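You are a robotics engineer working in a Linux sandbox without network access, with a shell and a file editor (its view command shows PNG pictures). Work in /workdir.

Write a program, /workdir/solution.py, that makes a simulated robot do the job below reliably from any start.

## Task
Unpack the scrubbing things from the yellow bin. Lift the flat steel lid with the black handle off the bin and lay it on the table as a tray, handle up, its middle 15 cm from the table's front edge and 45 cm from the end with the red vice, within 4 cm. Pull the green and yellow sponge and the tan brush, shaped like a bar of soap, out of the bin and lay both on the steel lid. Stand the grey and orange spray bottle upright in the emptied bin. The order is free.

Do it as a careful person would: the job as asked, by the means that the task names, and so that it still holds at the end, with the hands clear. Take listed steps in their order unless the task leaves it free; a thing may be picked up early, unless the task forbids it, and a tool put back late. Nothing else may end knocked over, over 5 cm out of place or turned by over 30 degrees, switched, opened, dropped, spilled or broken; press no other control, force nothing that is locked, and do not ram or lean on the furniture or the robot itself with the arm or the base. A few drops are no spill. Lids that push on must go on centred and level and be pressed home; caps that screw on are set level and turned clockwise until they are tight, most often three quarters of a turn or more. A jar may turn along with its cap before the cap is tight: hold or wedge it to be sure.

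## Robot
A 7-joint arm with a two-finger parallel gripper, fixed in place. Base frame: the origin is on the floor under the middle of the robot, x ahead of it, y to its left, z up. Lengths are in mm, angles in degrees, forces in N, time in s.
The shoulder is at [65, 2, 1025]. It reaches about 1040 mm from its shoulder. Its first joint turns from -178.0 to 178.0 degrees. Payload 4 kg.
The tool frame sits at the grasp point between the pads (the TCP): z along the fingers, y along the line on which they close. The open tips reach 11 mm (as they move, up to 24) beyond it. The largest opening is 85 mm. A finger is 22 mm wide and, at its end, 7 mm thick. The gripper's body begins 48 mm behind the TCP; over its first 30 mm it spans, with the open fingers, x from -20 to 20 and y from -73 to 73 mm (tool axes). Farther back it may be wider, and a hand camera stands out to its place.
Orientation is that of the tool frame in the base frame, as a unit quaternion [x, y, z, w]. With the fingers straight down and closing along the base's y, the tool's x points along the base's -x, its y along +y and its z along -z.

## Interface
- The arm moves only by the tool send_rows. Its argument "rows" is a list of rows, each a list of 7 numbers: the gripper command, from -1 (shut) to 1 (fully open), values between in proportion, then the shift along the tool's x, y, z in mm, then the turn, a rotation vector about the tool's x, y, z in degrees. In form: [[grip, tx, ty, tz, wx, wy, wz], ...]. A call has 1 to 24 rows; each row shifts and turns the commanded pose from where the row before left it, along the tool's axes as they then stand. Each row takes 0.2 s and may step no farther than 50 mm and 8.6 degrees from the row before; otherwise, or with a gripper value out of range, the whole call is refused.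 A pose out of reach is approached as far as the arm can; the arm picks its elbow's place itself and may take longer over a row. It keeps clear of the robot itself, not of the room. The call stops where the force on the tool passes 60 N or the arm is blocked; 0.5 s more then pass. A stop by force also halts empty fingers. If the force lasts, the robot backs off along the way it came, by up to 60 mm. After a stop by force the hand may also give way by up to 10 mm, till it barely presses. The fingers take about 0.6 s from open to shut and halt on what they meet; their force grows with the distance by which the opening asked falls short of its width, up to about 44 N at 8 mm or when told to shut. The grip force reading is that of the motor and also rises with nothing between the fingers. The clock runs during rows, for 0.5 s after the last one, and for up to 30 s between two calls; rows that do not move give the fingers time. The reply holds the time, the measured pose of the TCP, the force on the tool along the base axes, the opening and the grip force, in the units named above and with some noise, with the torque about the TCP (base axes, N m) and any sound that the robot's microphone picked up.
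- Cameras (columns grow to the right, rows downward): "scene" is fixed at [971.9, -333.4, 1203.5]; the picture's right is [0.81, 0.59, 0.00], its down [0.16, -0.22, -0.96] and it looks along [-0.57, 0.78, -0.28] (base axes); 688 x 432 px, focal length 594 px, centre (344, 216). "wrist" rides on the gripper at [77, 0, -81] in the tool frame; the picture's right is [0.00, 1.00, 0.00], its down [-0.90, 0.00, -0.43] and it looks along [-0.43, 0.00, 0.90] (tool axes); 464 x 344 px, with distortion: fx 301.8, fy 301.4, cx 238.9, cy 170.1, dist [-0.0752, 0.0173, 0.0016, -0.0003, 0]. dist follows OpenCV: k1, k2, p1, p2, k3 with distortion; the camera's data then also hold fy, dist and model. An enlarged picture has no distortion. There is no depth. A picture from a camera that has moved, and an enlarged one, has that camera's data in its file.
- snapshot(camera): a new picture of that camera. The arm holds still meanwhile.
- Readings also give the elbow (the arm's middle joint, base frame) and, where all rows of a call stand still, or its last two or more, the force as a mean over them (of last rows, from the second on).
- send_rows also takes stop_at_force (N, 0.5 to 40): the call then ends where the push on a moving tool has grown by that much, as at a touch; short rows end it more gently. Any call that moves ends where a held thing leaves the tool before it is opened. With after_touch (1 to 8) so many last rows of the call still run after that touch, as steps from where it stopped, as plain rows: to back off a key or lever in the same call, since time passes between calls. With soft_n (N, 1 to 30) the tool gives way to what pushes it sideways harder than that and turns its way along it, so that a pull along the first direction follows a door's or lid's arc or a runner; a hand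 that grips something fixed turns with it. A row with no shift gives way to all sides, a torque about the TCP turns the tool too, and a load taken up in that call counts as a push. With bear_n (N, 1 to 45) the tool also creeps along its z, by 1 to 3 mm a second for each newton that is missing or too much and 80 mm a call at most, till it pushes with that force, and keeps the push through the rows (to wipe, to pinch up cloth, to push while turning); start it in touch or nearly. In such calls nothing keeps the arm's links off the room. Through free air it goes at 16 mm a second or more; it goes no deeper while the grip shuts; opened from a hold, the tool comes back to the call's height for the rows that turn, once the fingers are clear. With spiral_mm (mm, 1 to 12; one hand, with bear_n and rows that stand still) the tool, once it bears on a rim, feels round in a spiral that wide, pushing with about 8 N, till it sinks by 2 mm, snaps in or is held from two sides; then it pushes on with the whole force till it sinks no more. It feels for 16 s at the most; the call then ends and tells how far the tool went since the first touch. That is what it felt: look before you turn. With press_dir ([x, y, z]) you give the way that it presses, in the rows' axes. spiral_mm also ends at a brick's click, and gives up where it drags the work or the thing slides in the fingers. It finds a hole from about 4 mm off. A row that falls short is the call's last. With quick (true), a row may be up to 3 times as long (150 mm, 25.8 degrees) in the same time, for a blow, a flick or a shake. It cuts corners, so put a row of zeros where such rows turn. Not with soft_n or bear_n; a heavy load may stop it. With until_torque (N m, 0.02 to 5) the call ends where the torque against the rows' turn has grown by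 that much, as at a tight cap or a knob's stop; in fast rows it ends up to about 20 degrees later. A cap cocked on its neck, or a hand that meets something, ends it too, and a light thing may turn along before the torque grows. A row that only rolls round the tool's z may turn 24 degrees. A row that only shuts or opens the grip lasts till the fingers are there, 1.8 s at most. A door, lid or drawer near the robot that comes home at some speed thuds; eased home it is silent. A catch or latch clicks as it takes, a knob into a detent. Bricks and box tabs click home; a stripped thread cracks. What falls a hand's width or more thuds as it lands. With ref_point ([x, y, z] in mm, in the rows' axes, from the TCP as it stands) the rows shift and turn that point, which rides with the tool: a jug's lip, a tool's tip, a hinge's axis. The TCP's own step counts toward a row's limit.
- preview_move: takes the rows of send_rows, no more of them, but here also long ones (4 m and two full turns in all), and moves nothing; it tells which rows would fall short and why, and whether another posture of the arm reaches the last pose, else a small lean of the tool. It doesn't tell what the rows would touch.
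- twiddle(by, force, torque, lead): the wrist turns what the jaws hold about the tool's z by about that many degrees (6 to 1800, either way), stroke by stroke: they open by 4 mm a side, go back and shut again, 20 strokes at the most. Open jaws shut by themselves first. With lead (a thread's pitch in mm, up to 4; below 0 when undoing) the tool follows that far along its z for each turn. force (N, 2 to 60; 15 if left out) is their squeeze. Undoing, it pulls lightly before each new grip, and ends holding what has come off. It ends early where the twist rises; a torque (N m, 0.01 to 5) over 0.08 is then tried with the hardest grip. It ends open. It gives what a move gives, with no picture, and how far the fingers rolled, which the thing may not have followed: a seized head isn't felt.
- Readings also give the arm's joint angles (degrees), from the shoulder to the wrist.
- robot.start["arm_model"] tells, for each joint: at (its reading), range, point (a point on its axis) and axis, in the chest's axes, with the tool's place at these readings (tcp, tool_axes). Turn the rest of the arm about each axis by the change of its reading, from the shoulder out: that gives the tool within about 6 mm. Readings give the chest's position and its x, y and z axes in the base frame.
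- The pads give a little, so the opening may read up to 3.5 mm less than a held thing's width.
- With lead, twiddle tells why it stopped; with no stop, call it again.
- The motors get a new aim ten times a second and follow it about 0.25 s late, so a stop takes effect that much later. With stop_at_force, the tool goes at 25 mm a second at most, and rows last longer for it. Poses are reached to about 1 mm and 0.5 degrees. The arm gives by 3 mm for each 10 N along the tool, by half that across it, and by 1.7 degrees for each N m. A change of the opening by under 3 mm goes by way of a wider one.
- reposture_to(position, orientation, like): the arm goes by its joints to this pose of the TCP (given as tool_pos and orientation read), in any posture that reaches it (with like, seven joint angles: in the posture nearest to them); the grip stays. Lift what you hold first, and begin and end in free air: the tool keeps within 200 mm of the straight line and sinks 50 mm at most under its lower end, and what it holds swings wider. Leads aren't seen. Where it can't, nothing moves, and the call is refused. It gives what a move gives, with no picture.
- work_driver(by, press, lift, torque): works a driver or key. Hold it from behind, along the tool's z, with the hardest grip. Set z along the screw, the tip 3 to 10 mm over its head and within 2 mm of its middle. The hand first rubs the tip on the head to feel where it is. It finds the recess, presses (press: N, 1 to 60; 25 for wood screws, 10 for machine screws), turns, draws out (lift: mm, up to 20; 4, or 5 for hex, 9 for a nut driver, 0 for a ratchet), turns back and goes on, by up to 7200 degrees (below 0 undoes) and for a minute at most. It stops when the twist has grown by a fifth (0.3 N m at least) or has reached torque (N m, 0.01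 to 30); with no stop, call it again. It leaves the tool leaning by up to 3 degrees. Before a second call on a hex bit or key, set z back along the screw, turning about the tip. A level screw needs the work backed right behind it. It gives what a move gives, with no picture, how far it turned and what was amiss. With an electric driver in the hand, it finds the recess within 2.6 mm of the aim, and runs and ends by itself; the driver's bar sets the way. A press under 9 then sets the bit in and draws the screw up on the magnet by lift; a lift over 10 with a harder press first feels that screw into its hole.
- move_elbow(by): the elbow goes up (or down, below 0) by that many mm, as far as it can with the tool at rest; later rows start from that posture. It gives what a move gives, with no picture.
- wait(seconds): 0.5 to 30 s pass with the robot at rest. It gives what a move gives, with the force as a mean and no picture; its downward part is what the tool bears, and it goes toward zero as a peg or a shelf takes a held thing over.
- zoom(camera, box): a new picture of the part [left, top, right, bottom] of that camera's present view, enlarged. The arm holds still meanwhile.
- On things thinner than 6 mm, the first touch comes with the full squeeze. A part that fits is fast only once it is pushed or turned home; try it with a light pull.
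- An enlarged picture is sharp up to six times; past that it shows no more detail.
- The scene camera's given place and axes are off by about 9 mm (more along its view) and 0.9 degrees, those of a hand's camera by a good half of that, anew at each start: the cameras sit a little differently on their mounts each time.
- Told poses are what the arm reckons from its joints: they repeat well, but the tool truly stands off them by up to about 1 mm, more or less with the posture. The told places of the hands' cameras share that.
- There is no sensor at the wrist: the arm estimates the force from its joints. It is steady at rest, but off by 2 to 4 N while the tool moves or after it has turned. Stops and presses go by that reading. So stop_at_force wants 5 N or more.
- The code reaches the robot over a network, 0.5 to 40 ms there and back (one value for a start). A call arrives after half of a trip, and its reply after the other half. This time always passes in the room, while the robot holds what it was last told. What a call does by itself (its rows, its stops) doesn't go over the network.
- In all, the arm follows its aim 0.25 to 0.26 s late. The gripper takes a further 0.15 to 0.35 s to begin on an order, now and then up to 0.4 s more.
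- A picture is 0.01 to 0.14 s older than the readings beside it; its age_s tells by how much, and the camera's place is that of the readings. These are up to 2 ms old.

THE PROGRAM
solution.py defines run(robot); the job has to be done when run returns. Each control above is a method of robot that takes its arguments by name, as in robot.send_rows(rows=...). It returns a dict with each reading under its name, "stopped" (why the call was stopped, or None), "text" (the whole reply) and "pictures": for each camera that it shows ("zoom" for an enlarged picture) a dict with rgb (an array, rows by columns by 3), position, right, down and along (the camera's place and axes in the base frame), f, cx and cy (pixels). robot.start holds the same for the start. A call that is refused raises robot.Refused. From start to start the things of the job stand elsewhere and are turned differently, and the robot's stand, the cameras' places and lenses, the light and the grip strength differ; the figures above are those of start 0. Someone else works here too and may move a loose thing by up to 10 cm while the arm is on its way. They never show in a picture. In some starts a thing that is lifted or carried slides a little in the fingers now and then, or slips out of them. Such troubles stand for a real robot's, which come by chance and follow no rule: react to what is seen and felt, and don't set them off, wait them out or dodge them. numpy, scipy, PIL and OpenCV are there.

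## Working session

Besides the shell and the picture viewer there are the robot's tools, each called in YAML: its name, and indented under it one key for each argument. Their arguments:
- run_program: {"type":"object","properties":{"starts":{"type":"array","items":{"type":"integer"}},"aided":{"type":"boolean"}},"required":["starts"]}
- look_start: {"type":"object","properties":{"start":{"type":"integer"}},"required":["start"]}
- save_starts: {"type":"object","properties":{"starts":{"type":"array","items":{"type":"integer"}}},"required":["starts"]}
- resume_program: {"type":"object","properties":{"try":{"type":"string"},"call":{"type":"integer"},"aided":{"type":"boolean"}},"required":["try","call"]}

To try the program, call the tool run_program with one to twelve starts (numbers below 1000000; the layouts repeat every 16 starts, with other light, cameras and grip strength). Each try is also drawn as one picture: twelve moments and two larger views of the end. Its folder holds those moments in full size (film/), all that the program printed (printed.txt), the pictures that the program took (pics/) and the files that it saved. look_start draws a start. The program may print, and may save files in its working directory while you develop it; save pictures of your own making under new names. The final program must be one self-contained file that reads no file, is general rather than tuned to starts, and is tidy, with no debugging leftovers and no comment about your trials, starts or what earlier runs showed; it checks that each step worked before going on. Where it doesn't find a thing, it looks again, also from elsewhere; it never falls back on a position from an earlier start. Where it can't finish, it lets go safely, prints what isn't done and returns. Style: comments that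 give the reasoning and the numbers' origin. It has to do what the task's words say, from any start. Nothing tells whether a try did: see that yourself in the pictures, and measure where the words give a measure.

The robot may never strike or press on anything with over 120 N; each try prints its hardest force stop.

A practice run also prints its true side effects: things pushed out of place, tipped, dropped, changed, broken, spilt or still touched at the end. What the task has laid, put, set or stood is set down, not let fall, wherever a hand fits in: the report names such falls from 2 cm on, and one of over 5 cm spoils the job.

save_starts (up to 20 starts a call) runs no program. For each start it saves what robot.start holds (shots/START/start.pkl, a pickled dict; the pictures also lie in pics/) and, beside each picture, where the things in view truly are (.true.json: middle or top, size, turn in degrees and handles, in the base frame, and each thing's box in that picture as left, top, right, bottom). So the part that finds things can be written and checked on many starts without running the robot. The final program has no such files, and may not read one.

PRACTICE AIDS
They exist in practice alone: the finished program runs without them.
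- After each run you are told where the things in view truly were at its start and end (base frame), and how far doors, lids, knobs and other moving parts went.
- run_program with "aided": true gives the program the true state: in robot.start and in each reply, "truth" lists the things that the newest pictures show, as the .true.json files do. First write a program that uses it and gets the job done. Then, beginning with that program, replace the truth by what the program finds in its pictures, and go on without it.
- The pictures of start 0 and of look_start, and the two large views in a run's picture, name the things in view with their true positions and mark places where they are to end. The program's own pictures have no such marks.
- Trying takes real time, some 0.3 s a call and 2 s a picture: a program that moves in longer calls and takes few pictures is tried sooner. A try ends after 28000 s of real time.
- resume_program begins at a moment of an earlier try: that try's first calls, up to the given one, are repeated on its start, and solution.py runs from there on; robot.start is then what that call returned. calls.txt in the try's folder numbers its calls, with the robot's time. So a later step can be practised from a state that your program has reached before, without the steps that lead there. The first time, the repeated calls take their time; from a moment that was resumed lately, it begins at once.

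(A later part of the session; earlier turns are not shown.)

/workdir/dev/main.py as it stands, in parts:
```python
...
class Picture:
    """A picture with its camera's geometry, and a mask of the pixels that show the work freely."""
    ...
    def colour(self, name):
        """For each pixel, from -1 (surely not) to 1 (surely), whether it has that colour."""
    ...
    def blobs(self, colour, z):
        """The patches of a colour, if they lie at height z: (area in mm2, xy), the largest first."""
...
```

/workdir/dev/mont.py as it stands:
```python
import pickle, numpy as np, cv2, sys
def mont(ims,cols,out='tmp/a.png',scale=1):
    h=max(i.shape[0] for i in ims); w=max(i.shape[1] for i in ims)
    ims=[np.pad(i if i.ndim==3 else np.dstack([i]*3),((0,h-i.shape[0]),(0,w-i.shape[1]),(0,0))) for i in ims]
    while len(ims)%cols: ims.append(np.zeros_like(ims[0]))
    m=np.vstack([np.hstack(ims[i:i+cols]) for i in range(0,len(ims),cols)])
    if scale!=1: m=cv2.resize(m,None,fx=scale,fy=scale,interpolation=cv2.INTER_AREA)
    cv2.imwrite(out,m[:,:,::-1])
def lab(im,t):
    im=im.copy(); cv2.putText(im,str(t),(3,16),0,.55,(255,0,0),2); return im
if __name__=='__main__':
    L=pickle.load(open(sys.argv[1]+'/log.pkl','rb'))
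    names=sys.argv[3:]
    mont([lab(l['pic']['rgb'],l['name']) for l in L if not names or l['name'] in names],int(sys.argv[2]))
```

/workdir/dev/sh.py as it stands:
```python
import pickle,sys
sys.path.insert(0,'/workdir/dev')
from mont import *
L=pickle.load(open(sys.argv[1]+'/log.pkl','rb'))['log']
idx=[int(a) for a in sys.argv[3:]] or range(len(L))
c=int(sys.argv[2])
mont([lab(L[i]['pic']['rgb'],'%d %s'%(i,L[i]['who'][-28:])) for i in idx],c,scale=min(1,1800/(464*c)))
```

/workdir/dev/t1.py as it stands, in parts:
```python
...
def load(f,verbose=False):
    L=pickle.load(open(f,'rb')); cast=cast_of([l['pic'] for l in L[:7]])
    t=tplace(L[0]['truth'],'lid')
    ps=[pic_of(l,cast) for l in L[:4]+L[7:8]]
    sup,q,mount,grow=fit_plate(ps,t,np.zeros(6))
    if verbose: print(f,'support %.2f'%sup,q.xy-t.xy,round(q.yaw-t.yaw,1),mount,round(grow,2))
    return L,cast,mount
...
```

View /workdir/runs/012_start0/film.png

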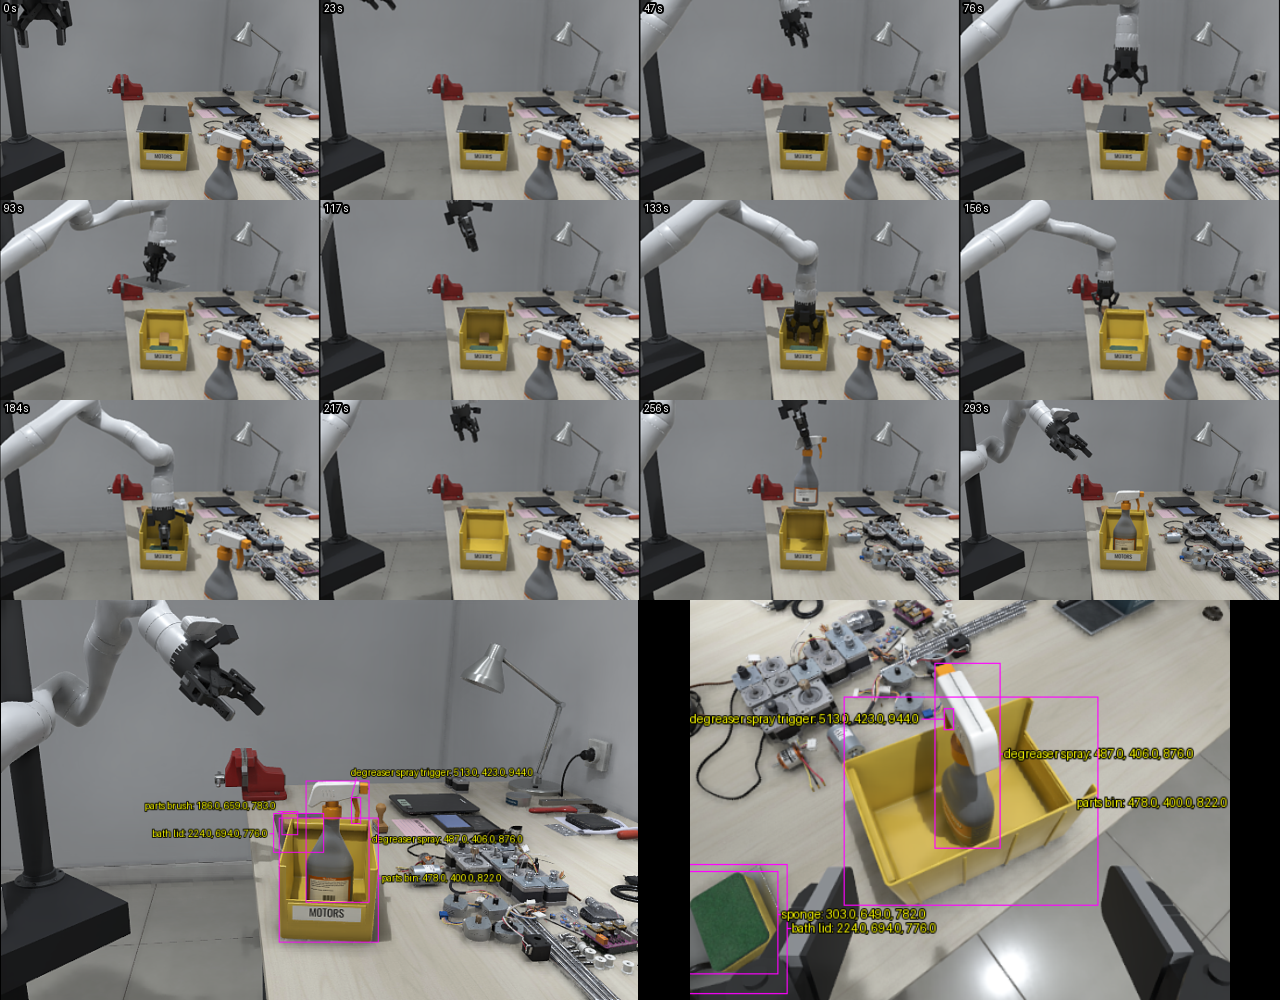

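```bash
cd /workdir && cat runs/012_start0/out.txt | cut -c1-210
```

```text
  #1 t=1.4 travel [372.6, 45.1, 1179.7] F [2.0, -0.4, 1.0] w 85.3 0.0 [114 -24  72  83  24 104 142]  
  #2 t=2.5 open_to [372.6, 45.0, 1179.7] F [1.7, -0.5, 1.1] w 85.3 0.1 [114 -24  72  83  24 104 142]  
  #3 t=8.0 sweep/travel [376.7, -156.7, 1235.6] F [7.5, 3.0, -4.7] w 85.3 0.0 [ 11 -20  42  95 -12  72  44]  
  #4 t=9.9 sweep/travel [377.9, -208.8, 1250.2] F [6.7, 3.2, -5.7] w 85.3 0.1 [-22 -23   6 105   7  50  -7]  
  #5 pic 0 sweep
  #6 t=12.3 sweep/travel [440.8, -2.2, 1249.6] F [6.8, 3.5, -5.1] w 85.3 0.1 [ -4 -22  -2 104  -2  50   3]  
  #7 pic 1 sweep
  #8 t=14.6 sweep/travel [379.7, 204.9, 1250.3] F [7.0, 4.1, -3.1] w 85.3 0.0 [ 14 -23 -10 104 -13  51  12]  
  #9 pic 2 sweep
  #10 t=17.0 sweep/travel [216.4, 345.4, 1250.3] F [5.4, 5.3, -2.0] w 85.3 0.1 [ 32 -24 -15 104 -24  54  23]  
  #11 pic 3 sweep
  #12 t=22.9 sweep/travel [2.1, 375.5, 1250.8] F [4.4, 2.6, 2.1] w 85.3 0.0 [154 -28  24 105  38  61 -36]  
  #13 pic 4 sweep
  #14 t=26.8 find_lid/look/travel [484.6, 272.7, 1233.4] F [4.9, 3.0, -2.3] w 85.3 0.1 [169 -31  92  59  43  99 -25]  
  #15 pic 5 find_lid/look
    locate lid 885 0.75 (array([470.5, 411.3]), 123.7) true ([469.0, 413.0, 901.0], -56.0)
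    locate lid 760 0.16 (array([ 47.1, 220. ]), 0.3) true ([469.0, 413.0, 901.0], -56.0)
  #16 t=31.4 find_lid/look/travel [473.8, 319.7, 1155.8] F [3.4, 1.9, 0.2] w 85.3 0.0 [176 -42 100  54  29 100  55]  
  #17 pic 6 find_lid/look
  #18 t=34.6 find_lid/look/travel [438.0, 374.3, 1067.8] F [5.7, 2.0, -2.0] w 85.3 0.1 [176 -39  95  86  48  74 -33]  
  #19 pic 7 find_lid/look
  #20 t=36.6 find_lid/look/travel [346.6, 288.4, 1108.6] F [6.6, 3.6, -3.3] w 85.3 0.0 [121 -31  44 127  62  47 -62]  
  #21 pic 8 find_lid/look
  #22 t=41.2 find_lid/look/travel [401.8, 408.6, 1122.6] F [5.7, 1.8, -4.4] w 85.3 0.1 [ 72  40  36  42  -4 107 -98]  
  #23 pic 9 find_lid/look
    calibrate 0.87 Place(xy=array([469.4, 411.9]), z=885, yaw=np.float64(123.45204509989668)) [-3.17 -2.44 -2.07 -0.56  0.14  0.29]
  #24 t=47.3 measure_table/look/travel [273.3, 636.7, 1110.9] F [4.6, 1.8, -2.7] w 85.3 0.0 [72 39  2 42 -2 81  1]  
  #25 pic 10 measure_table/look
  #26 t=49.9 measure_table/look/travel [22.7, 676.7, 1197.6] F [5.0, 2.7, -0.2] w 85.3 0.1 [90 20 -4 72  2 42 -1]  
  #27 pic 11 measure_table/look
    locate bottle 760 0.00 None true ([779.0, 207.0, 872.0], 163.0)
    locate bottle 760 0.49 (array([768.7, 209. ]), 346.4) true ([779.0, 207.0, 872.0], 163.0)
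    locate bottle 760 0.54 (array([764.2, 207.9]), 343.8) true ([779.0, 207.0, 872.0], 163.0)
    locate bottle 760 0.14 (array([778.1, 618.5]), 170.8) true ([779.0, 207.0, 872.0], 163.0)
    locate bottle 760 0.05 (array([254.2, 691.3]), 135.3) true ([779.0, 207.0, 872.0], 163.0)
  #28 t=59.8 find/look/travel [630.9, 99.8, 1091.2] F [5.9, 2.8, -1.8] w 85.3 0.1 [ 21  26  50  96 -77  75 107]  
  #29 t=60.9 find/look/travel [657.9, 75.2, 1086.5] F [5.8, 4.0, -2.7] w 85.3 0.0 [ 17  30  49  92 -79  77 106]  
  #30 pic 12 find/look
  #31 t=64.6 find/look/travel [601.8, 262.1, 1090.1] F [7.1, 2.9, -5.1] w 85.3 0.1 [ 91  65 108  92 -54  53 -12]  
  #32 pic 13 find/look
    locate bottle 762 0.45 (array([768.1, 208.3]), 343.8) true ([779.0, 207.0, 872.0], 163.0)
  #33 t=70.5 find/look/travel [435.0, 377.4, 1129.3] F [4.5, 2.9, -1.6] w 85.3 0.0 [ 91  33  86  76 -43  85  32]  
  #34 pic 14 find/look
    locate lid 885 0.96 (array([466.7, 412.3]), 123.6) true ([469.0, 413.0, 901.0], -56.0)
    locate lid 760 0.15 (array([159.7, 240.4]), 3.3) true ([469.0, 413.0, 901.0], -56.0)
  #35 t=76.1 take/travel [466.7, 412.4, 978.1] F [1.9, 0.2, 0.0] w 85.3 0.1 [ 72  49  60  60 -36  88 100]  
  #36 t=77.6 take/open_to [466.7, 412.4, 978.1] F [2.2, 0.6, -1.5] w 45.2 0.1 [ 72  49  59  60 -36  88 100]  
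  #37 pic 15 take/still_there
    still 0.55 [ 8. -2.  0.] 2.6
  #38 t=79.3 take/feel [466.9, 412.6, 955.8] F [1.3, 0.1, 1.5] w 45.2 0.1 [ 73  50  58  63 -36  85 100]  
  #39 pic 16 take/still_there
    still 0.38 [-2. -4.  0.] 0.0
  #40 t=81.7 take/feel [466.2, 412.7, 918.1] F [-1.2, 0.0, -0.5] w 45.2 0.2 [ 73  52  58  68 -38  80 102]  
  #41 t=83.4 take/open_to [466.2, 412.7, 918.4] F [-0.7, -1.2, -0.2] w 7.6 44.3 [ 73  52  58  67 -38  80 102]  
  #42 t=84.5 take/open_to [466.2, 412.7, 918.4] F [-1.1, -1.1, -0.1] w 7.6 43.6 [ 73  52  58  67 -38  80 102]  
  #43 t=86.3 carry [466.5, 412.2, 958.1] F [0.2, 1.2, -1.4] w 7.6 43.6 [ 73  50  58  64 -36  84 101]  
      truth bath lid [468.0, 412.0, 901.0] -> [468.0, 411.0, 940.0] -56.0 1 rel [  2.  -1. -18.]
  #44 t=87.8 carry [466.8, 412.2, 978.1] F [-0.2, -0.8, -3.4] w 7.6 44.3 [ 72  49  60  60 -36  89 100]  
      truth bath lid [468.0, 411.0, 940.0] -> [469.0, 412.0, 960.0] -57.0 1 rel [  2.  -0. -18.]
  #45 t=93.3 carry/travel [276.2, 604.1, 977.3] F [1.1, -0.6, -4.7] w 7.6 43.8 [ 85  61  71  38 -62 105 -55]  
      truth bath lid [469.0, 412.0, 960.0] -> [275.0, 605.0, 959.0] 174.0 0 rel [ -1.   1. -18.]
  #46 t=95.4 carry/travel [217.8, 663.1, 978.3] F [1.9, 0.3, -4.3] w 7.6 44.0 [  87   64   73   28  -68  104 -106]  
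      truth bath lid [275.0, 605.0, 959.0] -> [217.0, 665.0, 960.0] 135.0 1 rel [ -1.   2. -18.]
  #47 t=97.3 carry/travel [225.8, 691.2, 891.7] F [2.9, 0.6, -3.2] w 7.6 43.5 [  86   71   70   25  -68   98 -108]  
      truth bath lid [217.0, 665.0, 960.0] -> [225.0, 693.0, 874.0] 135.0 0 rel [ -1.   2. -18.]
  #48 t=103.0 carry/set_down/feel [224.4, 692.7, 793.4] F [-0.2, -0.9, -1.0] w 7.6 43.4 [  90   77   71   36  -72   88 -101] stopped in row 24: the force on the tool changed by as much as was asked; the command
      truth bath lid [225.0, 693.0, 874.0] -> [224.0, 694.0, 776.0] 135.0 0 rel [ -0.   1. -17.]
  #49 t=104.1 carry/set_down/feel [224.3, 692.7, 793.6] F [-0.8, 0.1, -1.6] w 7.6 44.1 [  90   77   71   37  -72   88 -101] stopped in row 2: the force on the tool changed by as much as was asked; the commanded
  #50 t=105.6 open_to [224.7, 692.0, 793.6] F [-0.2, -0.9, -0.4] w 45.6 0.1 [  90   77   71   38  -72   88 -100]  
  #51 t=108.8  [224.8, 690.1, 964.4] F [-0.7, 0.2, 0.0] w 45.6 0.1 [  76   69   72    2  -76  107 -121]  
  #52 t=109.7 find/look/travel [224.8, 690.1, 963.9] F [-1.0, 0.3, 0.4] w 45.6 0.0 [  76   69   72    2  -76  107 -121]  
  #53 t=111.4 find/look/open_to [224.7, 690.1, 963.9] F [-1.1, 0.4, 0.4] w 85.3 0.0 [  76   69   72    2  -76  107 -121]  
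  #54 pic 17 find/look
    locate lid 885 0.39 (array([238.1, 677.9]), 134.7) true ([224.0, 694.0, 776.0], 135.0)
    locate lid 760 0.96 (array([222. , 693.8]), 313.9) true ([224.0, 694.0, 776.0], 135.0)
  #55 t=116.9 find/look/travel [435.7, 377.7, 1129.4] F [-0.3, 1.3, -0.6] w 85.3 0.0 [ 84  23  62  75 -27  76  20]  
  #56 pic 18 find/look
    locate brush 762 0.83 (array([445.3, 444.7]), 124.3) true ([447.0, 446.0, 781.0], -56.0)
    locate bin 760 0.78 (array([477.1, 399.2]), 303.3) true ([478.0, 400.0, 822.0], 34.0)
    locate sponge 762 0.95 (array([500.9, 361.6]), 33.3) true ([503.0, 363.0, 780.0], None)
  #57 t=122.7 take/travel [447.0, 444.2, 949.9] F [-3.8, 0.5, 2.3] w 85.3 0.0 [ 62  44  35  64 -29  79  94]  
  #58 t=124.2 take/open_to [447.0, 444.0, 950.9] F [-3.1, -0.7, 1.5] w 52.4 0.0 [ 62  44  35  64 -29  79  94]  
  #59 pic 19 take/still_there
    still 0.70 [ 0. -2.  0.] -1.2
  #60 t=129.6 take/feel [447.1, 443.1, 846.6] F [1.1, 0.3, 1.1] w 52.4 0.2 [ 63  50  33  73 -32  65  98]  
  #61 t=130.5 take/feel [447.7, 442.9, 838.1] F [-0.7, 0.4, -0.9] w 52.4 0.0 [ 62  50  32  74 -33  64  99]  
  #62 pic 20 take/still_there
    still 0.48 [-1.  -1.1  0. ] 1.2
  #63 t=132.9 take/feel [446.5, 443.4, 800.5] F [-1.2, -0.5, -0.7] w 52.4 0.1 [ 62  54  32  75 -35  60 101]  
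  #64 t=134.6 take/open_to [446.9, 443.1, 800.4] F [-0.6, 0.4, 0.2] w 36.0 43.8 [ 62  53  32  76 -35  60 101]  
  #65 t=135.8 take/open_to [446.9, 443.1, 800.5] F [-0.6, 0.6, 0.2] w 36.0 43.6 [ 62  53  32  76 -35  60 101]  
  #66 t=137.5 carry [451.7, 434.5, 840.4] F [-0.6, 0.6, -0.8] w 36.0 43.3 [ 61  50  32  74 -33  64 100]  
      truth parts brush [447.0, 445.0, 781.0] -> [451.0, 437.0, 821.0] -56.0 1 rel [ -1.   2. -19.]
  #67 t=140.2 carry [451.1, 435.1, 950.6] F [-0.1, 0.5, -1.8] w 36.0 43.4 [ 62  43  34  65 -28  78  95]  
      truth parts brush [451.0, 437.0, 821.0] -> [451.0, 437.0, 931.0] -56.0 0 rel [ -0.   2. -20.]
  #68 t=142.0 carry/travel [451.2, 434.9, 980.6] F [0.0, -0.4, -1.1] w 36.0 43.3 [ 62  42  36  62 -28  83  94]  
      truth parts brush [451.0, 437.0, 931.0] -> [451.0, 437.0, 961.0] -56.0 0 rel [ -0.   2. -20.]
  #69 t=145.9 carry/travel [184.9, 655.4, 979.4] F [0.0, -0.3, 0.0] w 36.0 43.9 [ 86  54  31  35 -30  92  66]  
      truth parts brush [451.0, 437.0, 961.0] -> [184.0, 658.0, 960.0] -46.0 0 rel [ -1.   3. -19.]
  #70 t=147.8 carry/travel [186.3, 656.4, 899.0] F [-0.9, -0.7, -0.3] w 36.0 43.9 [ 88  56  32  47 -31  80  70]  
      truth parts brush [184.0, 658.0, 960.0] -> [185.0, 659.0, 880.0] -46.0 0 rel [ -1.   3. -19.]
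  #71 pic 21 carry/target_moved
    locate lid 885 0.09 (array([190.7, 674.9]), 125.5) true ([224.0, 694.0, 776.0], 135.0)
    locate lid 760 0.46 (array([223.5, 693.9]), 134.7) true ([224.0, 694.0, 776.0], 135.0)
  #72 t=154.6 carry/set_down/feel [187.1, 656.1, 802.6] F [0.2, -0.5, 0.8] w 36.0 43.3 [ 88  62  30  54 -33  69  73] stopped in row 24: the force on the tool changed by as much as was asked; the commanded pose 
      truth parts brush [185.0, 659.0, 880.0] -> [186.0, 659.0, 783.0] -46.0 0 rel [ -1.   3. -20.]
  #73 t=155.7 carry/set_down/feel [186.9, 656.3, 802.5] F [-1.4, -0.6, 1.2] w 36.0 42.9 [ 88  62  30  54 -33  68  72] stopped in row 3: the force on the tool changed by as much as was asked; the commanded pose 
  #74 t=157.2 open_to [186.9, 656.3, 802.6] F [-1.0, 0.6, 0.9] w 52.4 0.1 [ 88  62  30  54 -32  68  72]  
  #75 t=159.7  [187.0, 655.1, 935.1] F [0.4, -0.9, 0.0] w 52.4 0.0 [ 87  55  31  43 -30  85  68]  
  #76 t=162.5 find/look/travel [211.8, 647.2, 1128.4] F [1.7, 1.2, -0.9] w 52.4 0.1 [ 91  41  44  40 -33  89  13]  
  #77 t=164.0 find/look/open_to [211.8, 647.2, 1128.4] F [1.7, 0.1, -1.4] w 85.3 0.0 [ 91  41  44  40 -33  89  13]  
  #78 pic 22 find/look
    locate lid 885 0.17 (array([470.9, 713.9]), 53.4) true ([224.0, 694.0, 776.0], 135.0)
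    locate lid 760 0.97 (array([222.5, 691.3]), 134.4) true ([224.0, 694.0, 776.0], 135.0)
  #79 pic 23 find/look
    locate brush 762 0.88 (array([184.5, 656.3]), 493.9) true ([186.0, 659.0, 783.0], -46.0)
  #80 t=169.6 find/look/travel [441.4, 364.0, 1127.8] F [2.7, 2.5, -2.7] w 85.3 0.0 [ 82  22  59  77 -24  75  19]  
  #81 pic 24 find/look
    locate sponge 762 0.95 (array([500.8, 361.7]), 33.3) true ([503.0, 363.0, 780.0], None)
    locate brush 762 0.53 (array([182.5, 658.4]), 495.8) true ([186.0, 659.0, 783.0], -46.0)
    locate bin 760 0.80 (array([477.1, 399.2]), 303.3) true ([478.0, 400.0, 822.0], 34.0)
  #82 t=173.8 take/travel [506.7, 368.6, 949.8] F [1.3, 1.5, -4.0] w 85.3 0.0 [ 71  46  56  72 -30  73  14]  
  #83 t=175.1 take/open_to [506.6, 368.6, 949.8] F [1.4, 0.8, -4.0] w 76.4 0.0 [ 71  46  56  72 -30  73  14]  
  #84 pic 25 take/still_there
    still 0.65 [1. 0. 0.] 0.0
  #85 t=180.5 take/feel [506.3, 368.5, 845.3] F [1.2, -0.5, 0.3] w 76.4 0.1 [ 70  53  51  80 -35  60  16]  
  #86 t=181.4 take/feel [506.3, 368.1, 836.3] F [0.8, 1.2, 0.6] w 76.4 0.1 [ 70  53  50  80 -35  59  16]  
  #87 pic 26 take/still_there
    still 0.47 [-1.  0.  0.] 1.3
  #88 t=183.8 take/feel [506.5, 368.2, 798.6] F [-0.8, 0.0, -1.1] w 76.4 0.1 [ 69  56  49  82 -38  55  18]  
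  #89 t=185.9 take/open_to [507.2, 369.3, 802.1] F [-2.4, -1.7, 3.3] w 40.0 6.9 [ 69  56  49  82 -38  55  18]  
  #90 t=187.0 take/open_to [507.2, 369.3, 802.1] F [-2.3, -1.7, 3.3] w 40.0 8.0 [ 69  56  49  82 -38  55  18]  
  #91 t=188.7 carry [506.0, 368.1, 836.1] F [-1.0, -0.4, -2.1] w 39.6 5.5 [ 70  53  50  81 -36  59  17]  
      truth sponge [504.0, 363.0, 780.0] -> [503.0, 361.0, 809.0] None None rel [ -3.  -7. -27.]
  #92 t=191.7 carry [506.6, 369.0, 949.4] F [-1.5, -0.9, -1.5] w 39.6 5.0 [ 71  46  55  71 -30  74  13]  
      truth sponge [503.0, 361.0, 809.0] -> [504.0, 362.0, 922.0] None None rel [ -3.  -7. -27.]
  #93 t=193.4 carry/travel [506.2, 368.7, 979.3] F [-1.1, -0.1, 0.0] w 39.6 5.3 [ 70  45  56  68 -29  78  12]  
      truth sponge [504.0, 362.0, 922.0] -> [503.0, 362.0, 952.0] None None rel [ -3.  -7. -27.]
  #94 t=197.4 carry/travel [303.7, 642.6, 978.6] F [-0.9, -1.8, -0.4] w 39.6 5.8 [ 80  58  47  30 -37  94 -14]  
      truth sponge [503.0, 362.0, 952.0] -> [300.0, 638.0, 951.0] None None rel [ -4.  -5. -28.]
  #95 t=199.4 carry/travel [306.5, 652.2, 898.6] F [-2.0, -0.7, 0.6] w 39.6 4.9 [ 83  62  47  39 -39  84 -11]  
      truth sponge [300.0, 638.0, 951.0] -> [302.0, 648.0, 871.0] None None rel [ -4.  -4. -28.]
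  #96 pic 27 carry/target_moved
    locate lid 885 0.21 (array([233.2, 697.6]), 134.1) true ([224.0, 694.0, 776.0], 135.0)
    locate lid 760 0.59 (array([220.8, 692.7]), 134.1) true ([224.0, 694.0, 776.0], 135.0)
  #97 t=205.7 carry/set_down/feel [306.4, 653.1, 808.0] F [0.8, 0.2, 3.0] w 40.0 6.5 [ 85  67  45  47 -41  73  -8] stopped in row 24: the force on the tool changed by as much as was asked; the commanded pose no
      truth sponge [302.0, 648.0, 871.0] -> [302.0, 649.0, 784.0] None None rel [ -4.  -4. -24.]
  #98 t=207.3 carry/set_down/feel [307.7, 653.2, 803.1] F [0.0, -1.3, 4.0] w 40.0 7.7 [ 84  67  45  47 -41  72  -8] stopped in row 5: the force on the tool changed by as much as was asked; the commanded pose no
      truth sponge [302.0, 649.0, 784.0] -> [303.0, 649.0, 782.0] None None rel [ -5.  -4. -21.]
  #99 t=208.6 carry/set_down/feel [307.9, 652.8, 802.4] F [-0.2, 0.4, 5.2] w 40.0 7.6 [ 84  67  44  47 -41  72  -8] stopped in row 3: the force on the tool changed by as much as was asked; the commanded pose no
  #100 t=210.5 open_to [308.1, 652.8, 802.2] F [-0.1, 0.4, 0.3] w 76.0 0.0 [ 84  67  44  47 -41  72  -8]  
  #101 t=213.0  [308.5, 652.7, 932.0] F [-1.2, 0.1, 0.9] w 76.0 0.1 [ 80  61  44  33 -37  89 -14]  
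  #102 t=215.5 find/look/travel [210.4, 644.8, 1128.9] F [-0.4, 1.0, 2.7] w 76.0 0.0 [ 92  41  44  41 -32  88  13]  
  #103 t=216.8 find/look/open_to [210.9, 644.0, 1129.0] F [-0.2, 0.4, 2.9] w 84.8 0.0 [ 92  40  44  41 -32  88  13]  
  #104 pic 28 find/look
    locate lid 885 0.18 (array([222.4, 693.6]), 134.5) true ([224.0, 694.0, 776.0], 135.0)
    locate lid 760 0.85 (array([222.5, 691.2]), 134.3) true ([224.0, 694.0, 776.0], 135.0)
  #105 pic 29 find/look
    locate brush 762 0.89 (array([184.3, 656. ]), 493.9) true ([186.0, 659.0, 783.0], -46.0)
  #106 pic 30 find/look
    locate sponge 762 0.87 (array([302. , 647.3]), 405.0) true ([303.0, 649.0, 782.0], None)
  #107 t=222.4 find/look/travel [284.7, 602.6, 1129.2] F [-1.0, 1.5, 3.0] w 84.8 0.0 [ 87  37  45  47 -31  86  14]  
  #108 pic 31 find/look
    locate sponge 762 0.80 (array([301.8, 648. ]), 44.4) true ([303.0, 649.0, 782.0], None)
  #109 t=225.3 find/look/travel [440.9, 363.9, 1130.0] F [1.0, 2.2, 0.8] w 84.8 0.0 [ 82  21  58  76 -24  75  18]  
  #110 pic 32 find/look
    locate bin 760 0.79 (array([477.1, 399.2]), 303.3) true ([478.0, 400.0, 822.0], 34.0)
  #111 t=229.3 find/look/travel [660.9, 73.6, 1091.7] F [0.7, 3.3, 1.3] w 84.8 0.1 [ 15  29  47  91 -78  75 105]  
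  #112 pic 33 find/look
  #113 t=232.9 find/look/travel [605.6, 263.0, 1090.4] F [0.7, 2.7, -1.6] w 84.8 0.2 [ 91  65 108  92 -54  53 -12]  
  #114 pic 34 find/look
    locate bottle 762 0.45 (array([768.1, 208.5]), 343.5) true ([779.0, 207.0, 872.0], 163.0)
  #115 t=238.3 take/travel [767.5, 209.3, 1028.9] F [1.0, 2.4, -1.5] w 84.8 0.0 [ 35  62  79  27 -60  92 -22]  
  #116 t=239.8 take/open_to [767.9, 208.9, 1028.4] F [0.5, 2.1, -0.4] w 70.0 0.0 [ 35  62  79  28 -60  92 -21]  
  #117 pic 35 take/still_there
    still 0.49 [4. 0. 0.] -1.0
  #118 t=241.6 take/feel [767.9, 208.2, 1006.3] F [-0.1, -0.9, -0.7] w 70.0 0.0 [ 38  63  79  34 -59  88 -18]  
  #119 pic 36 take/still_there
    still 0.45 [4. 0. 0.] -2.0
  #120 t=244.0 take/feel [768.1, 208.8, 968.6] F [-0.2, -1.1, 0.0] w 70.0 0.0 [ 40  65  80  41 -61  83 -15]  
  #121 t=245.7 take/open_to [768.0, 208.8, 969.5] F [-0.4, 0.9, 0.5] w 23.9 43.7 [ 40  65  80  41 -61  83 -15]  
  #122 t=246.8 take/open_to [768.0, 208.8, 969.5] F [-0.5, 1.1, 0.3] w 23.9 43.9 [ 40  65  80  41 -61  83 -15]  
  #123 t=248.5 carry [768.8, 208.4, 1009.3] F [-0.1, 0.0, -5.8] w 23.9 44.0 [ 38  62  79  34 -59  88 -18]  
      truth degreaser spray [778.0, 206.0, 872.0] -> [780.0, 206.0, 912.0] 163.0 0 rel [ 11.  -2. -97.]
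  #124 t=250.0 carry [767.2, 208.9, 1029.3] F [-1.6, 1.1, -6.6] w 23.9 44.0 [ 36  61  79  30 -59  90 -20]  
      truth degreaser spray [780.0, 206.0, 912.0] -> [778.0, 206.0, 932.0] 163.0 0 rel [ 11.  -3. -97.]
  #125 t=252.6 carry/travel [709.9, 191.8, 1148.1] F [0.8, 0.8, -5.4] w 23.9 44.2 [ 36  52  81  25 -56 102 -20]  
      truth degreaser spray [778.0, 206.0, 932.0] -> [721.0, 189.0, 1051.0] 163.0 0 rel [ 11.  -3. -97.]
  #126 t=256.1 carry/travel [477.7, 399.2, 1148.7] F [0.0, 1.2, -3.8] w 23.9 43.4 [ 84  39  86  64 -48  89  19]  
      truth degreaser spray [721.0, 189.0, 1051.0] -> [487.0, 405.0, 1052.0] -147.0 0 rel [  9.   6. -97.]
  #127 pic 37 carry/target_moved
    locate bin 760 0.65 (array([477.7, 400.1]), 303.6) true ([478.0, 400.0, 822.0], 34.0)
  #128 t=262.9 carry/set_down/feel [477.2, 399.7, 1043.5] F [-1.0, -1.3, -4.4] w 23.9 43.8 [ 88  43  84  82 -52  74  26]  
      truth degreaser spray [487.0, 405.0, 1052.0] -> [487.0, 406.0, 947.0] -147.0 0 rel [ 10.   6. -96.]
  #129 t=267.2 carry/set_down/feel [477.4, 399.8, 973.2] F [0.0, 0.8, -4.9] w 23.9 43.8 [ 88  47  80  90 -57  65  31] stopped in row 18: the force on the tool changed by as much as was asked; the commanded pose
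      truth degreaser spray [487.0, 406.0, 947.0] -> [487.0, 406.0, 876.0] -147.0 0 rel [ 10.   6. -97.]
  #130 t=268.2 carry/set_down/feel [477.2, 399.6, 973.2] F [1.2, 1.1, -1.0] w 23.9 43.9 [ 88  46  80  90 -56  65  31] stopped in row 2: the force on the tool changed by as much as was asked; the commanded pose 
  #131 t=269.9 open_to [477.1, 399.0, 973.4] F [-0.1, 0.1, 1.5] w 70.0 0.1 [ 88  46  80  90 -56  65  31]  
  #132 t=271.9  [476.9, 399.3, 1039.7] F [-0.5, 0.4, 0.2] w 70.0 0.0 [ 89  43  83  83 -51  73  26]  
  #133 t=275.1 find/look/travel [211.0, 643.2, 1129.1] F [-0.3, -0.2, 2.7] w 70.0 0.0 [ 98  46  72  42 -54  94  20]  
  #134 t=276.6 find/look/open_to [210.9, 643.1, 1129.6] F [-1.3, 0.0, 3.0] w 84.8 0.1 [ 98  46  72  42 -54  94  20]  
  #135 pic 38 find/look
    locate lid 885 0.21 (array([374.6, 515.9]), 142.8) true ([224.0, 694.0, 776.0], 135.0)
    locate lid 760 0.86 (array([222.6, 691.6]), 134.3) true ([224.0, 694.0, 776.0], 135.0)
  #136 pic 39 find/look
    locate brush 762 0.89 (array([184.7, 656.4]), 493.9) true ([186.0, 659.0, 783.0], -46.0)
  #137 pic 40 find/look
    locate sponge 762 0.87 (array([302.2, 647.7]), 45.0) true ([303.0, 649.0, 782.0], None)
  #138 t=281.5 find/look/travel [285.4, 603.0, 1129.5] F [-0.5, 0.8, 2.3] w 84.8 0.1 [ 94  44  74  47 -53  93  22]  
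  #139 pic 41 find/look
    locate sponge 762 0.80 (array([301.1, 647.3]), 45.0) true ([303.0, 649.0, 782.0], None)
  #140 t=284.6 find/look/travel [441.9, 365.3, 1128.4] F [-0.6, -0.9, 1.4] w 84.8 0.0 [ 91  32  86  77 -42  84  32]  
  #141 pic 42 find/look
    locate bin 760 0.76 (array([476.8, 399.6]), 303.6) true ([478.0, 400.0, 822.0], 34.0)
  #142 t=288.6 find/look/travel [443.7, 232.4, 1090.7] F [0.1, 1.9, 3.8] w 84.8 0.0 [ 53  15  67 114 -69  80 119]  
  #143 pic 43 find/look
  #144 t=292.8 find/look/travel [307.8, 372.7, 1090.3] F [1.4, 0.7, -1.3] w 84.8 0.0 [127  83 141 113 -66  79   9]  
  #145 pic 44 find/look
    locate bottle 762 0.31 (array([480.9, 401.6]), 393.3) true ([487.0, 406.0, 876.0], -147.0)
Done: the lid is on the table with the brush and the sponge on it, and the bottle stands in the bin.
GOAL Place(xy=array([224.5, 691.5]), z=760, yaw=np.float64(134.9231045662764)) true [226. 693.]
```

```bash
cd /workdir && grep -v "^  #.*travel" runs/012_start1/out.txt | cut -c1-200; python3 dev/sh.py runs/012_start1 4 0 1 2 3 4 10 11 12 13 14 15 16; grep -n -B12 -A12 "Looking again" runs/012_start8/out.txt | cut -c1-200
```

```text
  #2 t=2.8 open_to [361.2, 283.5, 1180.1] F [2.2, -1.1, -2.4] w 85.3 0.1 [ 42  14  -1  65   0 100 137]  
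  #5 pic 0 sweep
  #7 pic 1 sweep
  #9 pic 2 sweep
  #11 pic 3 sweep
  #13 pic 4 sweep
  #15 pic 5 find_lid/look
    locate lid 885 0.96 (array([314.9, 467.1]), 42.4) true ([318.0, 466.0, 901.0], -137.0)
    locate lid 760 0.21 (array([653.2, 424.9]), 33.2) true ([318.0, 466.0, 901.0], -137.0)
  #17 pic 6 find_lid/look
  #19 pic 7 find_lid/look
  #21 pic 8 find_lid/look
  #23 pic 9 find_lid/look
    calibrate 0.90 Place(xy=array([319.2, 467.2]), z=885, yaw=np.float64(42.728096239107785)) [ 3.27 -1.54  7.37 -0.18  0.22 -0.24]
  #25 pic 10 measure_table/sweep
  #27 pic 11 measure_table/sweep
  #29 pic 12 measure_table/sweep
  #31 pic 13 measure_table/sweep
  #33 pic 14 measure_table/sweep
  #35 pic 15 measure_table/sweep
  #37 pic 16 measure_table/sweep
  #39 pic 17 measure_table/sweep
  #41 pic 18 measure_table/sweep
  #43 pic 19 measure_table/sweep
  #45 pic 20 measure_table/sweep
  #47 pic 21 measure_table/sweep
Stopped: the edges of the table are not to be seen. Not done or not checked: lid, brush, sponge, bottle.
GOAL None true None
119-    locate bin 760 0.67 (array([522.2, 260.6]), 325.6) true ([521.0, 261.0, 822.0], 56.0)
120-    locate brush 762 0.39 (array([640.7, 461.9]), -62.2) true ([186.0, 584.0, 783.0], -45.0)
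121-  #82 t=176.1 take/travel [563.7, 249.9, 942.7] F [1.0, -0.9, -0.7] w 85.3 0.1 [ 18  60 -55  50  57 108  -2]  
122-  #83 t=177.6 take/open_to [563.6, 249.9, 942.7] F [0.8, -0.3, -0.7] w 76.4 0.1 [ 18  60 -55  50  57 107  -2]  
123-  #84 pic 25 take/still_there
124-    still 0.53 [-1.  0.  0.] 0.0
125-  #85 t=183.0 take/feel [563.2, 248.7, 839.3] F [0.2, 0.6, -0.5] w 76.4 0.1 [ 16  66 -54  59  59  96  -8]  
126-  #86 t=183.9 take/feel [563.1, 248.9, 830.5] F [-0.5, -1.3, 0.4] w 76.4 0.0 [ 16  67 -53  59  59  95  -8]  
127-  #87 pic 26 take/still_there
128-    still 0.00 [0. 0. 0.] -2.5
129-  #88 t=185.0 open_to [563.1, 248.8, 831.0] F [-0.1, -1.0, 0.1] w 76.4 0.0 [ 16  67 -53  59  59  95  -8]  
130-  #89 t=187.3  [563.4, 249.0, 934.6] F [-0.5, -0.7, -0.4] w 76.4 0.0 [ 18  60 -55  51  56 105  -2]  
131:Looking again: the sponge is no longer where it was seen.
132-  #90 t=191.4 find/look/travel [210.6, 575.8, 1127.9] F [0.4, -0.7, 1.7] w 76.4 0.1 [ 46  41 -73  58  48  87 -27]  
133-  #91 t=192.7 find/look/open_to [210.9, 575.7, 1127.8] F [-0.2, -1.1, 0.8] w 85.3 0.1 [ 46  41 -73  58  48  87 -27]  
134-  #92 pic 27 find/look
135-    locate lid 885 0.27 (array([223.3, 622.3]), 134.7) true ([223.0, 623.0, 776.0], -45.0)
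136-    locate lid 760 1.00 (array([222.9, 620.6]), 134.9) true ([223.0, 623.0, 776.0], -45.0)
137-  #93 pic 28 find/look
138-    locate brush 762 0.87 (array([185.5, 582.1]), 135.5) true ([186.0, 584.0, 783.0], -45.0)
139-  #94 t=198.2 find/look/travel [481.1, 237.7, 1129.5] F [0.6, -0.2, 1.3] w 85.3 0.0 [-20  28 -82  81  37  79 -29]  
140-  #95 pic 29 find/look
141-    locate sponge 762 0.86 (array([558.2, 233.8]), 56.1) true ([558.0, 236.0, 780.0], None)
142-    locate bin 760 0.66 (array([522.2, 260.6]), 325.6) true ([521.0, 261.0, 822.0], 56.0)
143-    locate brush 762 0.39 (array([642.2, 465.1]), -62.2) true ([186.0, 584.0, 783.0], -45.0)
```

View /workdir/tmp/a.png

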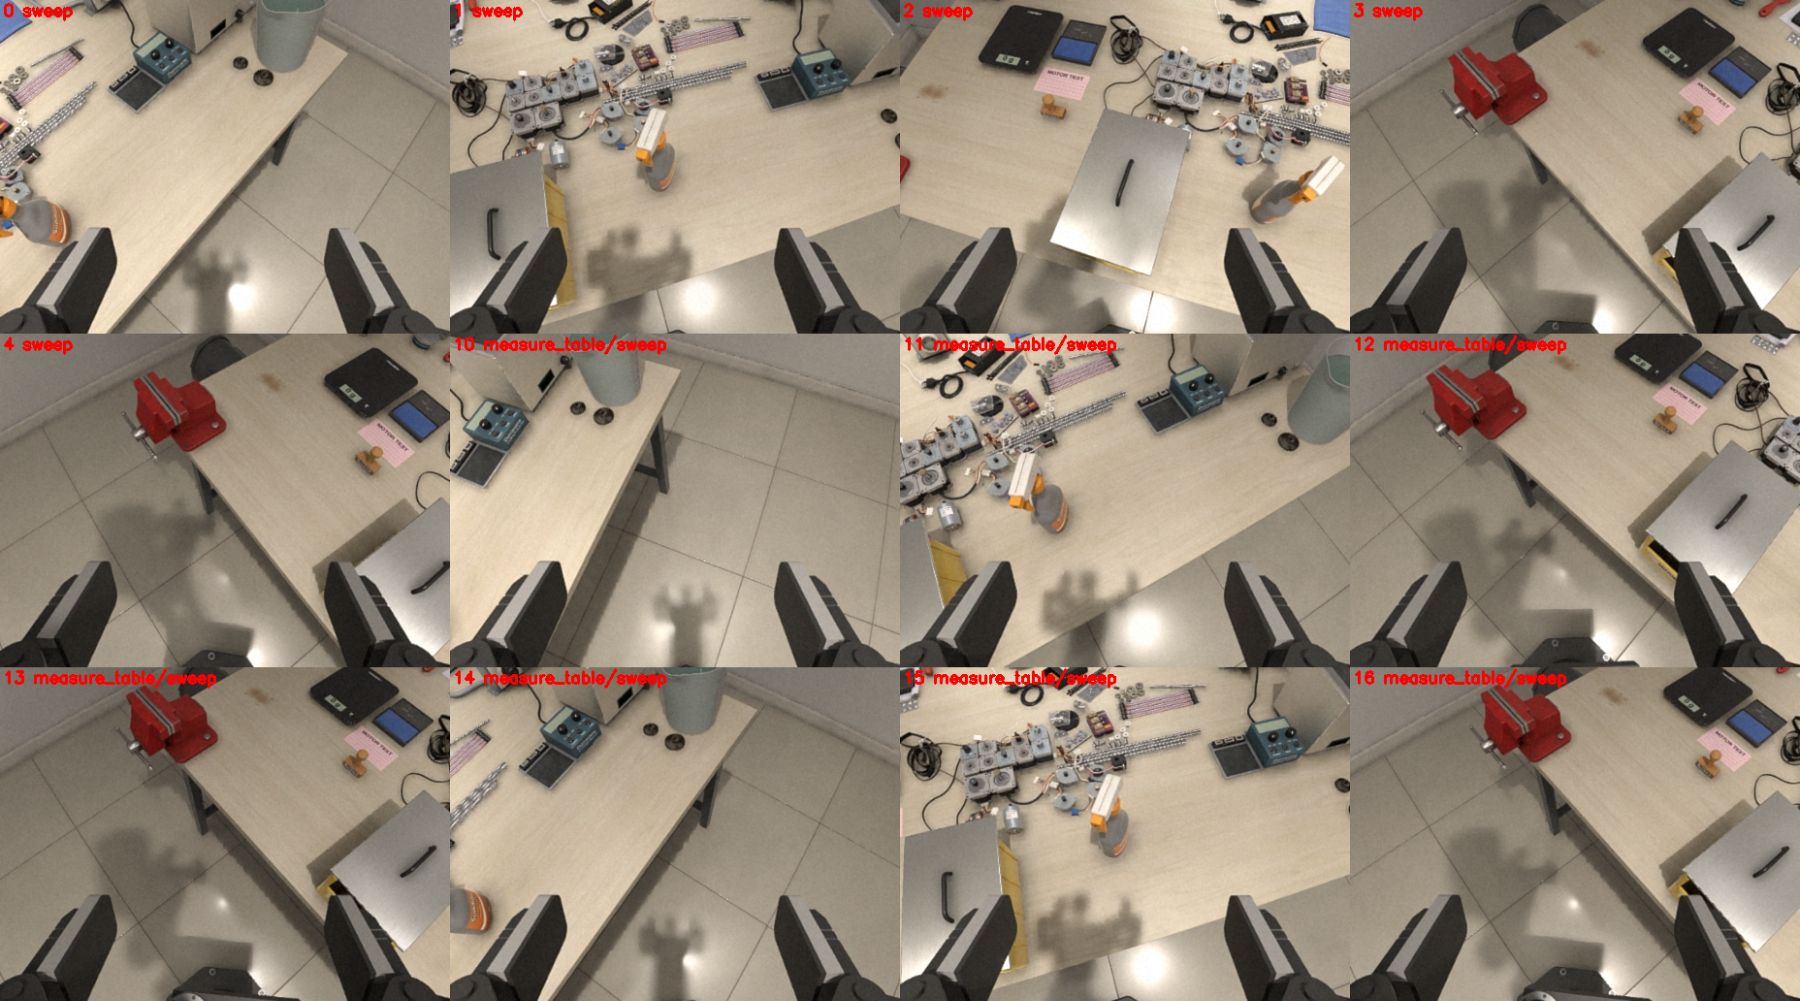

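```bash
cd /workdir && head -14 runs/012_start1/out.txt | cut -c1-260; cat dev/mont.py; cat > tmp/t.py <<'E'
import sys,pickle; sys.path.insert(0,'dev')
from main import *
from mont import *
np.set_printoptions(precision=2,suppress=True,linewidth=200)
D=pickle.load(open(sys.argv[1]+'/log.pkl','rb')); L=D['log']; print(D['cast'])
ims=[]
for i in map(int,sys.argv[2:]):
    p=Picture(L[i]['pic'],D['cast'],D['mount'])
    print(i,[(round(a),xy) for a,xy in p.blobs('red',815)[:2]])
    ims+= [np.clip(p.rgb*255,0,255).astype('u1'), np.repeat(((p.colour('wood')+1)*127).astype('u1')[...,None],3,2),np.repeat(((p.colour('red')+1)*127).astype('u1')[...,None],3,2)]
mont(ims,6,scale=0.65)
E
python3 tmp/t.py runs/012_start1 0 1 2 3 4 5
```

```text
  #1 t=1.7 travel [361.4, 283.7, 1180.4] F [2.7, -1.0, -1.8] w 85.3 0.0 [ 42  14  -1  65   0 100 137]  
  #2 t=2.8 open_to [361.2, 283.5, 1180.1] F [2.2, -1.1, -2.4] w 85.3 0.1 [ 42  14  -1  65   0 100 137]  
  #3 t=8.3 sweep/travel [432.8, -10.1, 1244.6] F [0.0, 1.0, -1.3] w 85.3 0.1 [ -1 -21   8 102 -12  57  22]  
  #4 t=9.6 sweep/travel [438.7, -36.3, 1250.7] F [0.4, 1.2, -2.4] w 85.3 0.1 [-12 -22  -3 104  -4  50   4]  
  #5 pic 0 sweep
  #6 t=11.9 sweep/travel [397.6, 176.0, 1249.5] F [1.2, 2.4, -0.3] w 85.3 0.0 [  7 -23 -10 104 -14  52  14]  
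  #7 pic 1 sweep
  #8 t=14.3 sweep/travel [247.2, 330.6, 1250.0] F [1.7, 1.4, -1.8] w 85.3 0.1 [ 24 -24 -17 104 -24  54  24]  
  #9 pic 2 sweep
  #10 t=19.3 sweep/travel [36.2, 378.8, 1250.8] F [1.6, -0.6, -1.6] w 85.3 0.1 [118 -24  12 105  17  52 -17]  
  #11 pic 3 sweep
  #12 t=22.0 sweep/travel [6.2, 367.5, 1250.6] F [1.9, 0.2, -1.0] w 85.3 0.1 [160 -32  24 106  43  65 -42]  
  #13 pic 4 sweep
  #14 t=24.7 find_lid/look/travel [216.4, 458.4, 1241.3] F [2.0, 2.1, -1.4] w 85.3 0.1 [175 -12  90  77  16  73  -7]  
import pickle, numpy as np, cv2, sys
def mont(ims,cols,out='tmp/a.png',scale=1):
    h=max(i.shape[0] for i in ims); w=max(i.shape[1] for i in ims)
    ims=[np.pad(i if i.ndim==3 else np.dstack([i]*3),((0,h-i.shape[0]),(0,w-i.shape[1]),(0,0))) for i in ims]
    while len(ims)%cols: ims.append(np.zeros_like(ims[0]))
    m=np.vstack([np.hstack(ims[i:i+cols]) for i in range(0,len(ims),cols)])
    if scale!=1: m=cv2.resize(m,None,fx=scale,fy=scale,interpolation=cv2.INTER_AREA)
    cv2.imwrite(out,m[:,:,::-1])
def lab(im,t):
    im=im.copy(); cv2.putText(im,str(t),(3,16),0,.55,(255,0,0),2); return im
if __name__=='__main__':
    L=pickle.load(open(sys.argv[1]+'/log.pkl','rb'))
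    names=sys.argv[3:]
    mont([lab(l['pic']['rgb'],l['name']) for l in L if not names or l['name'] in names],int(sys.argv[2]))
[1.09 1.   0.87]
0 [(38, array([790.35, 429.42])), (8, array([801.27, 429.97]))]
1 [(543, array([747.42, 998.47])), (20, array([794.16, 445.57]))]
2 [(630, array([-48.78, 745.53])), (14, array([779.8, 459.1]))]
3 [(21911, array([-173.69,  780.7 ])), (1300, array([ 528.27, 1112.04]))]
4 [(21799, array([-174.53,  780.79])), (265, array([ 494.65, 1086.01]))]
5 [(10488, array([-109.26,  768.63]))]
```

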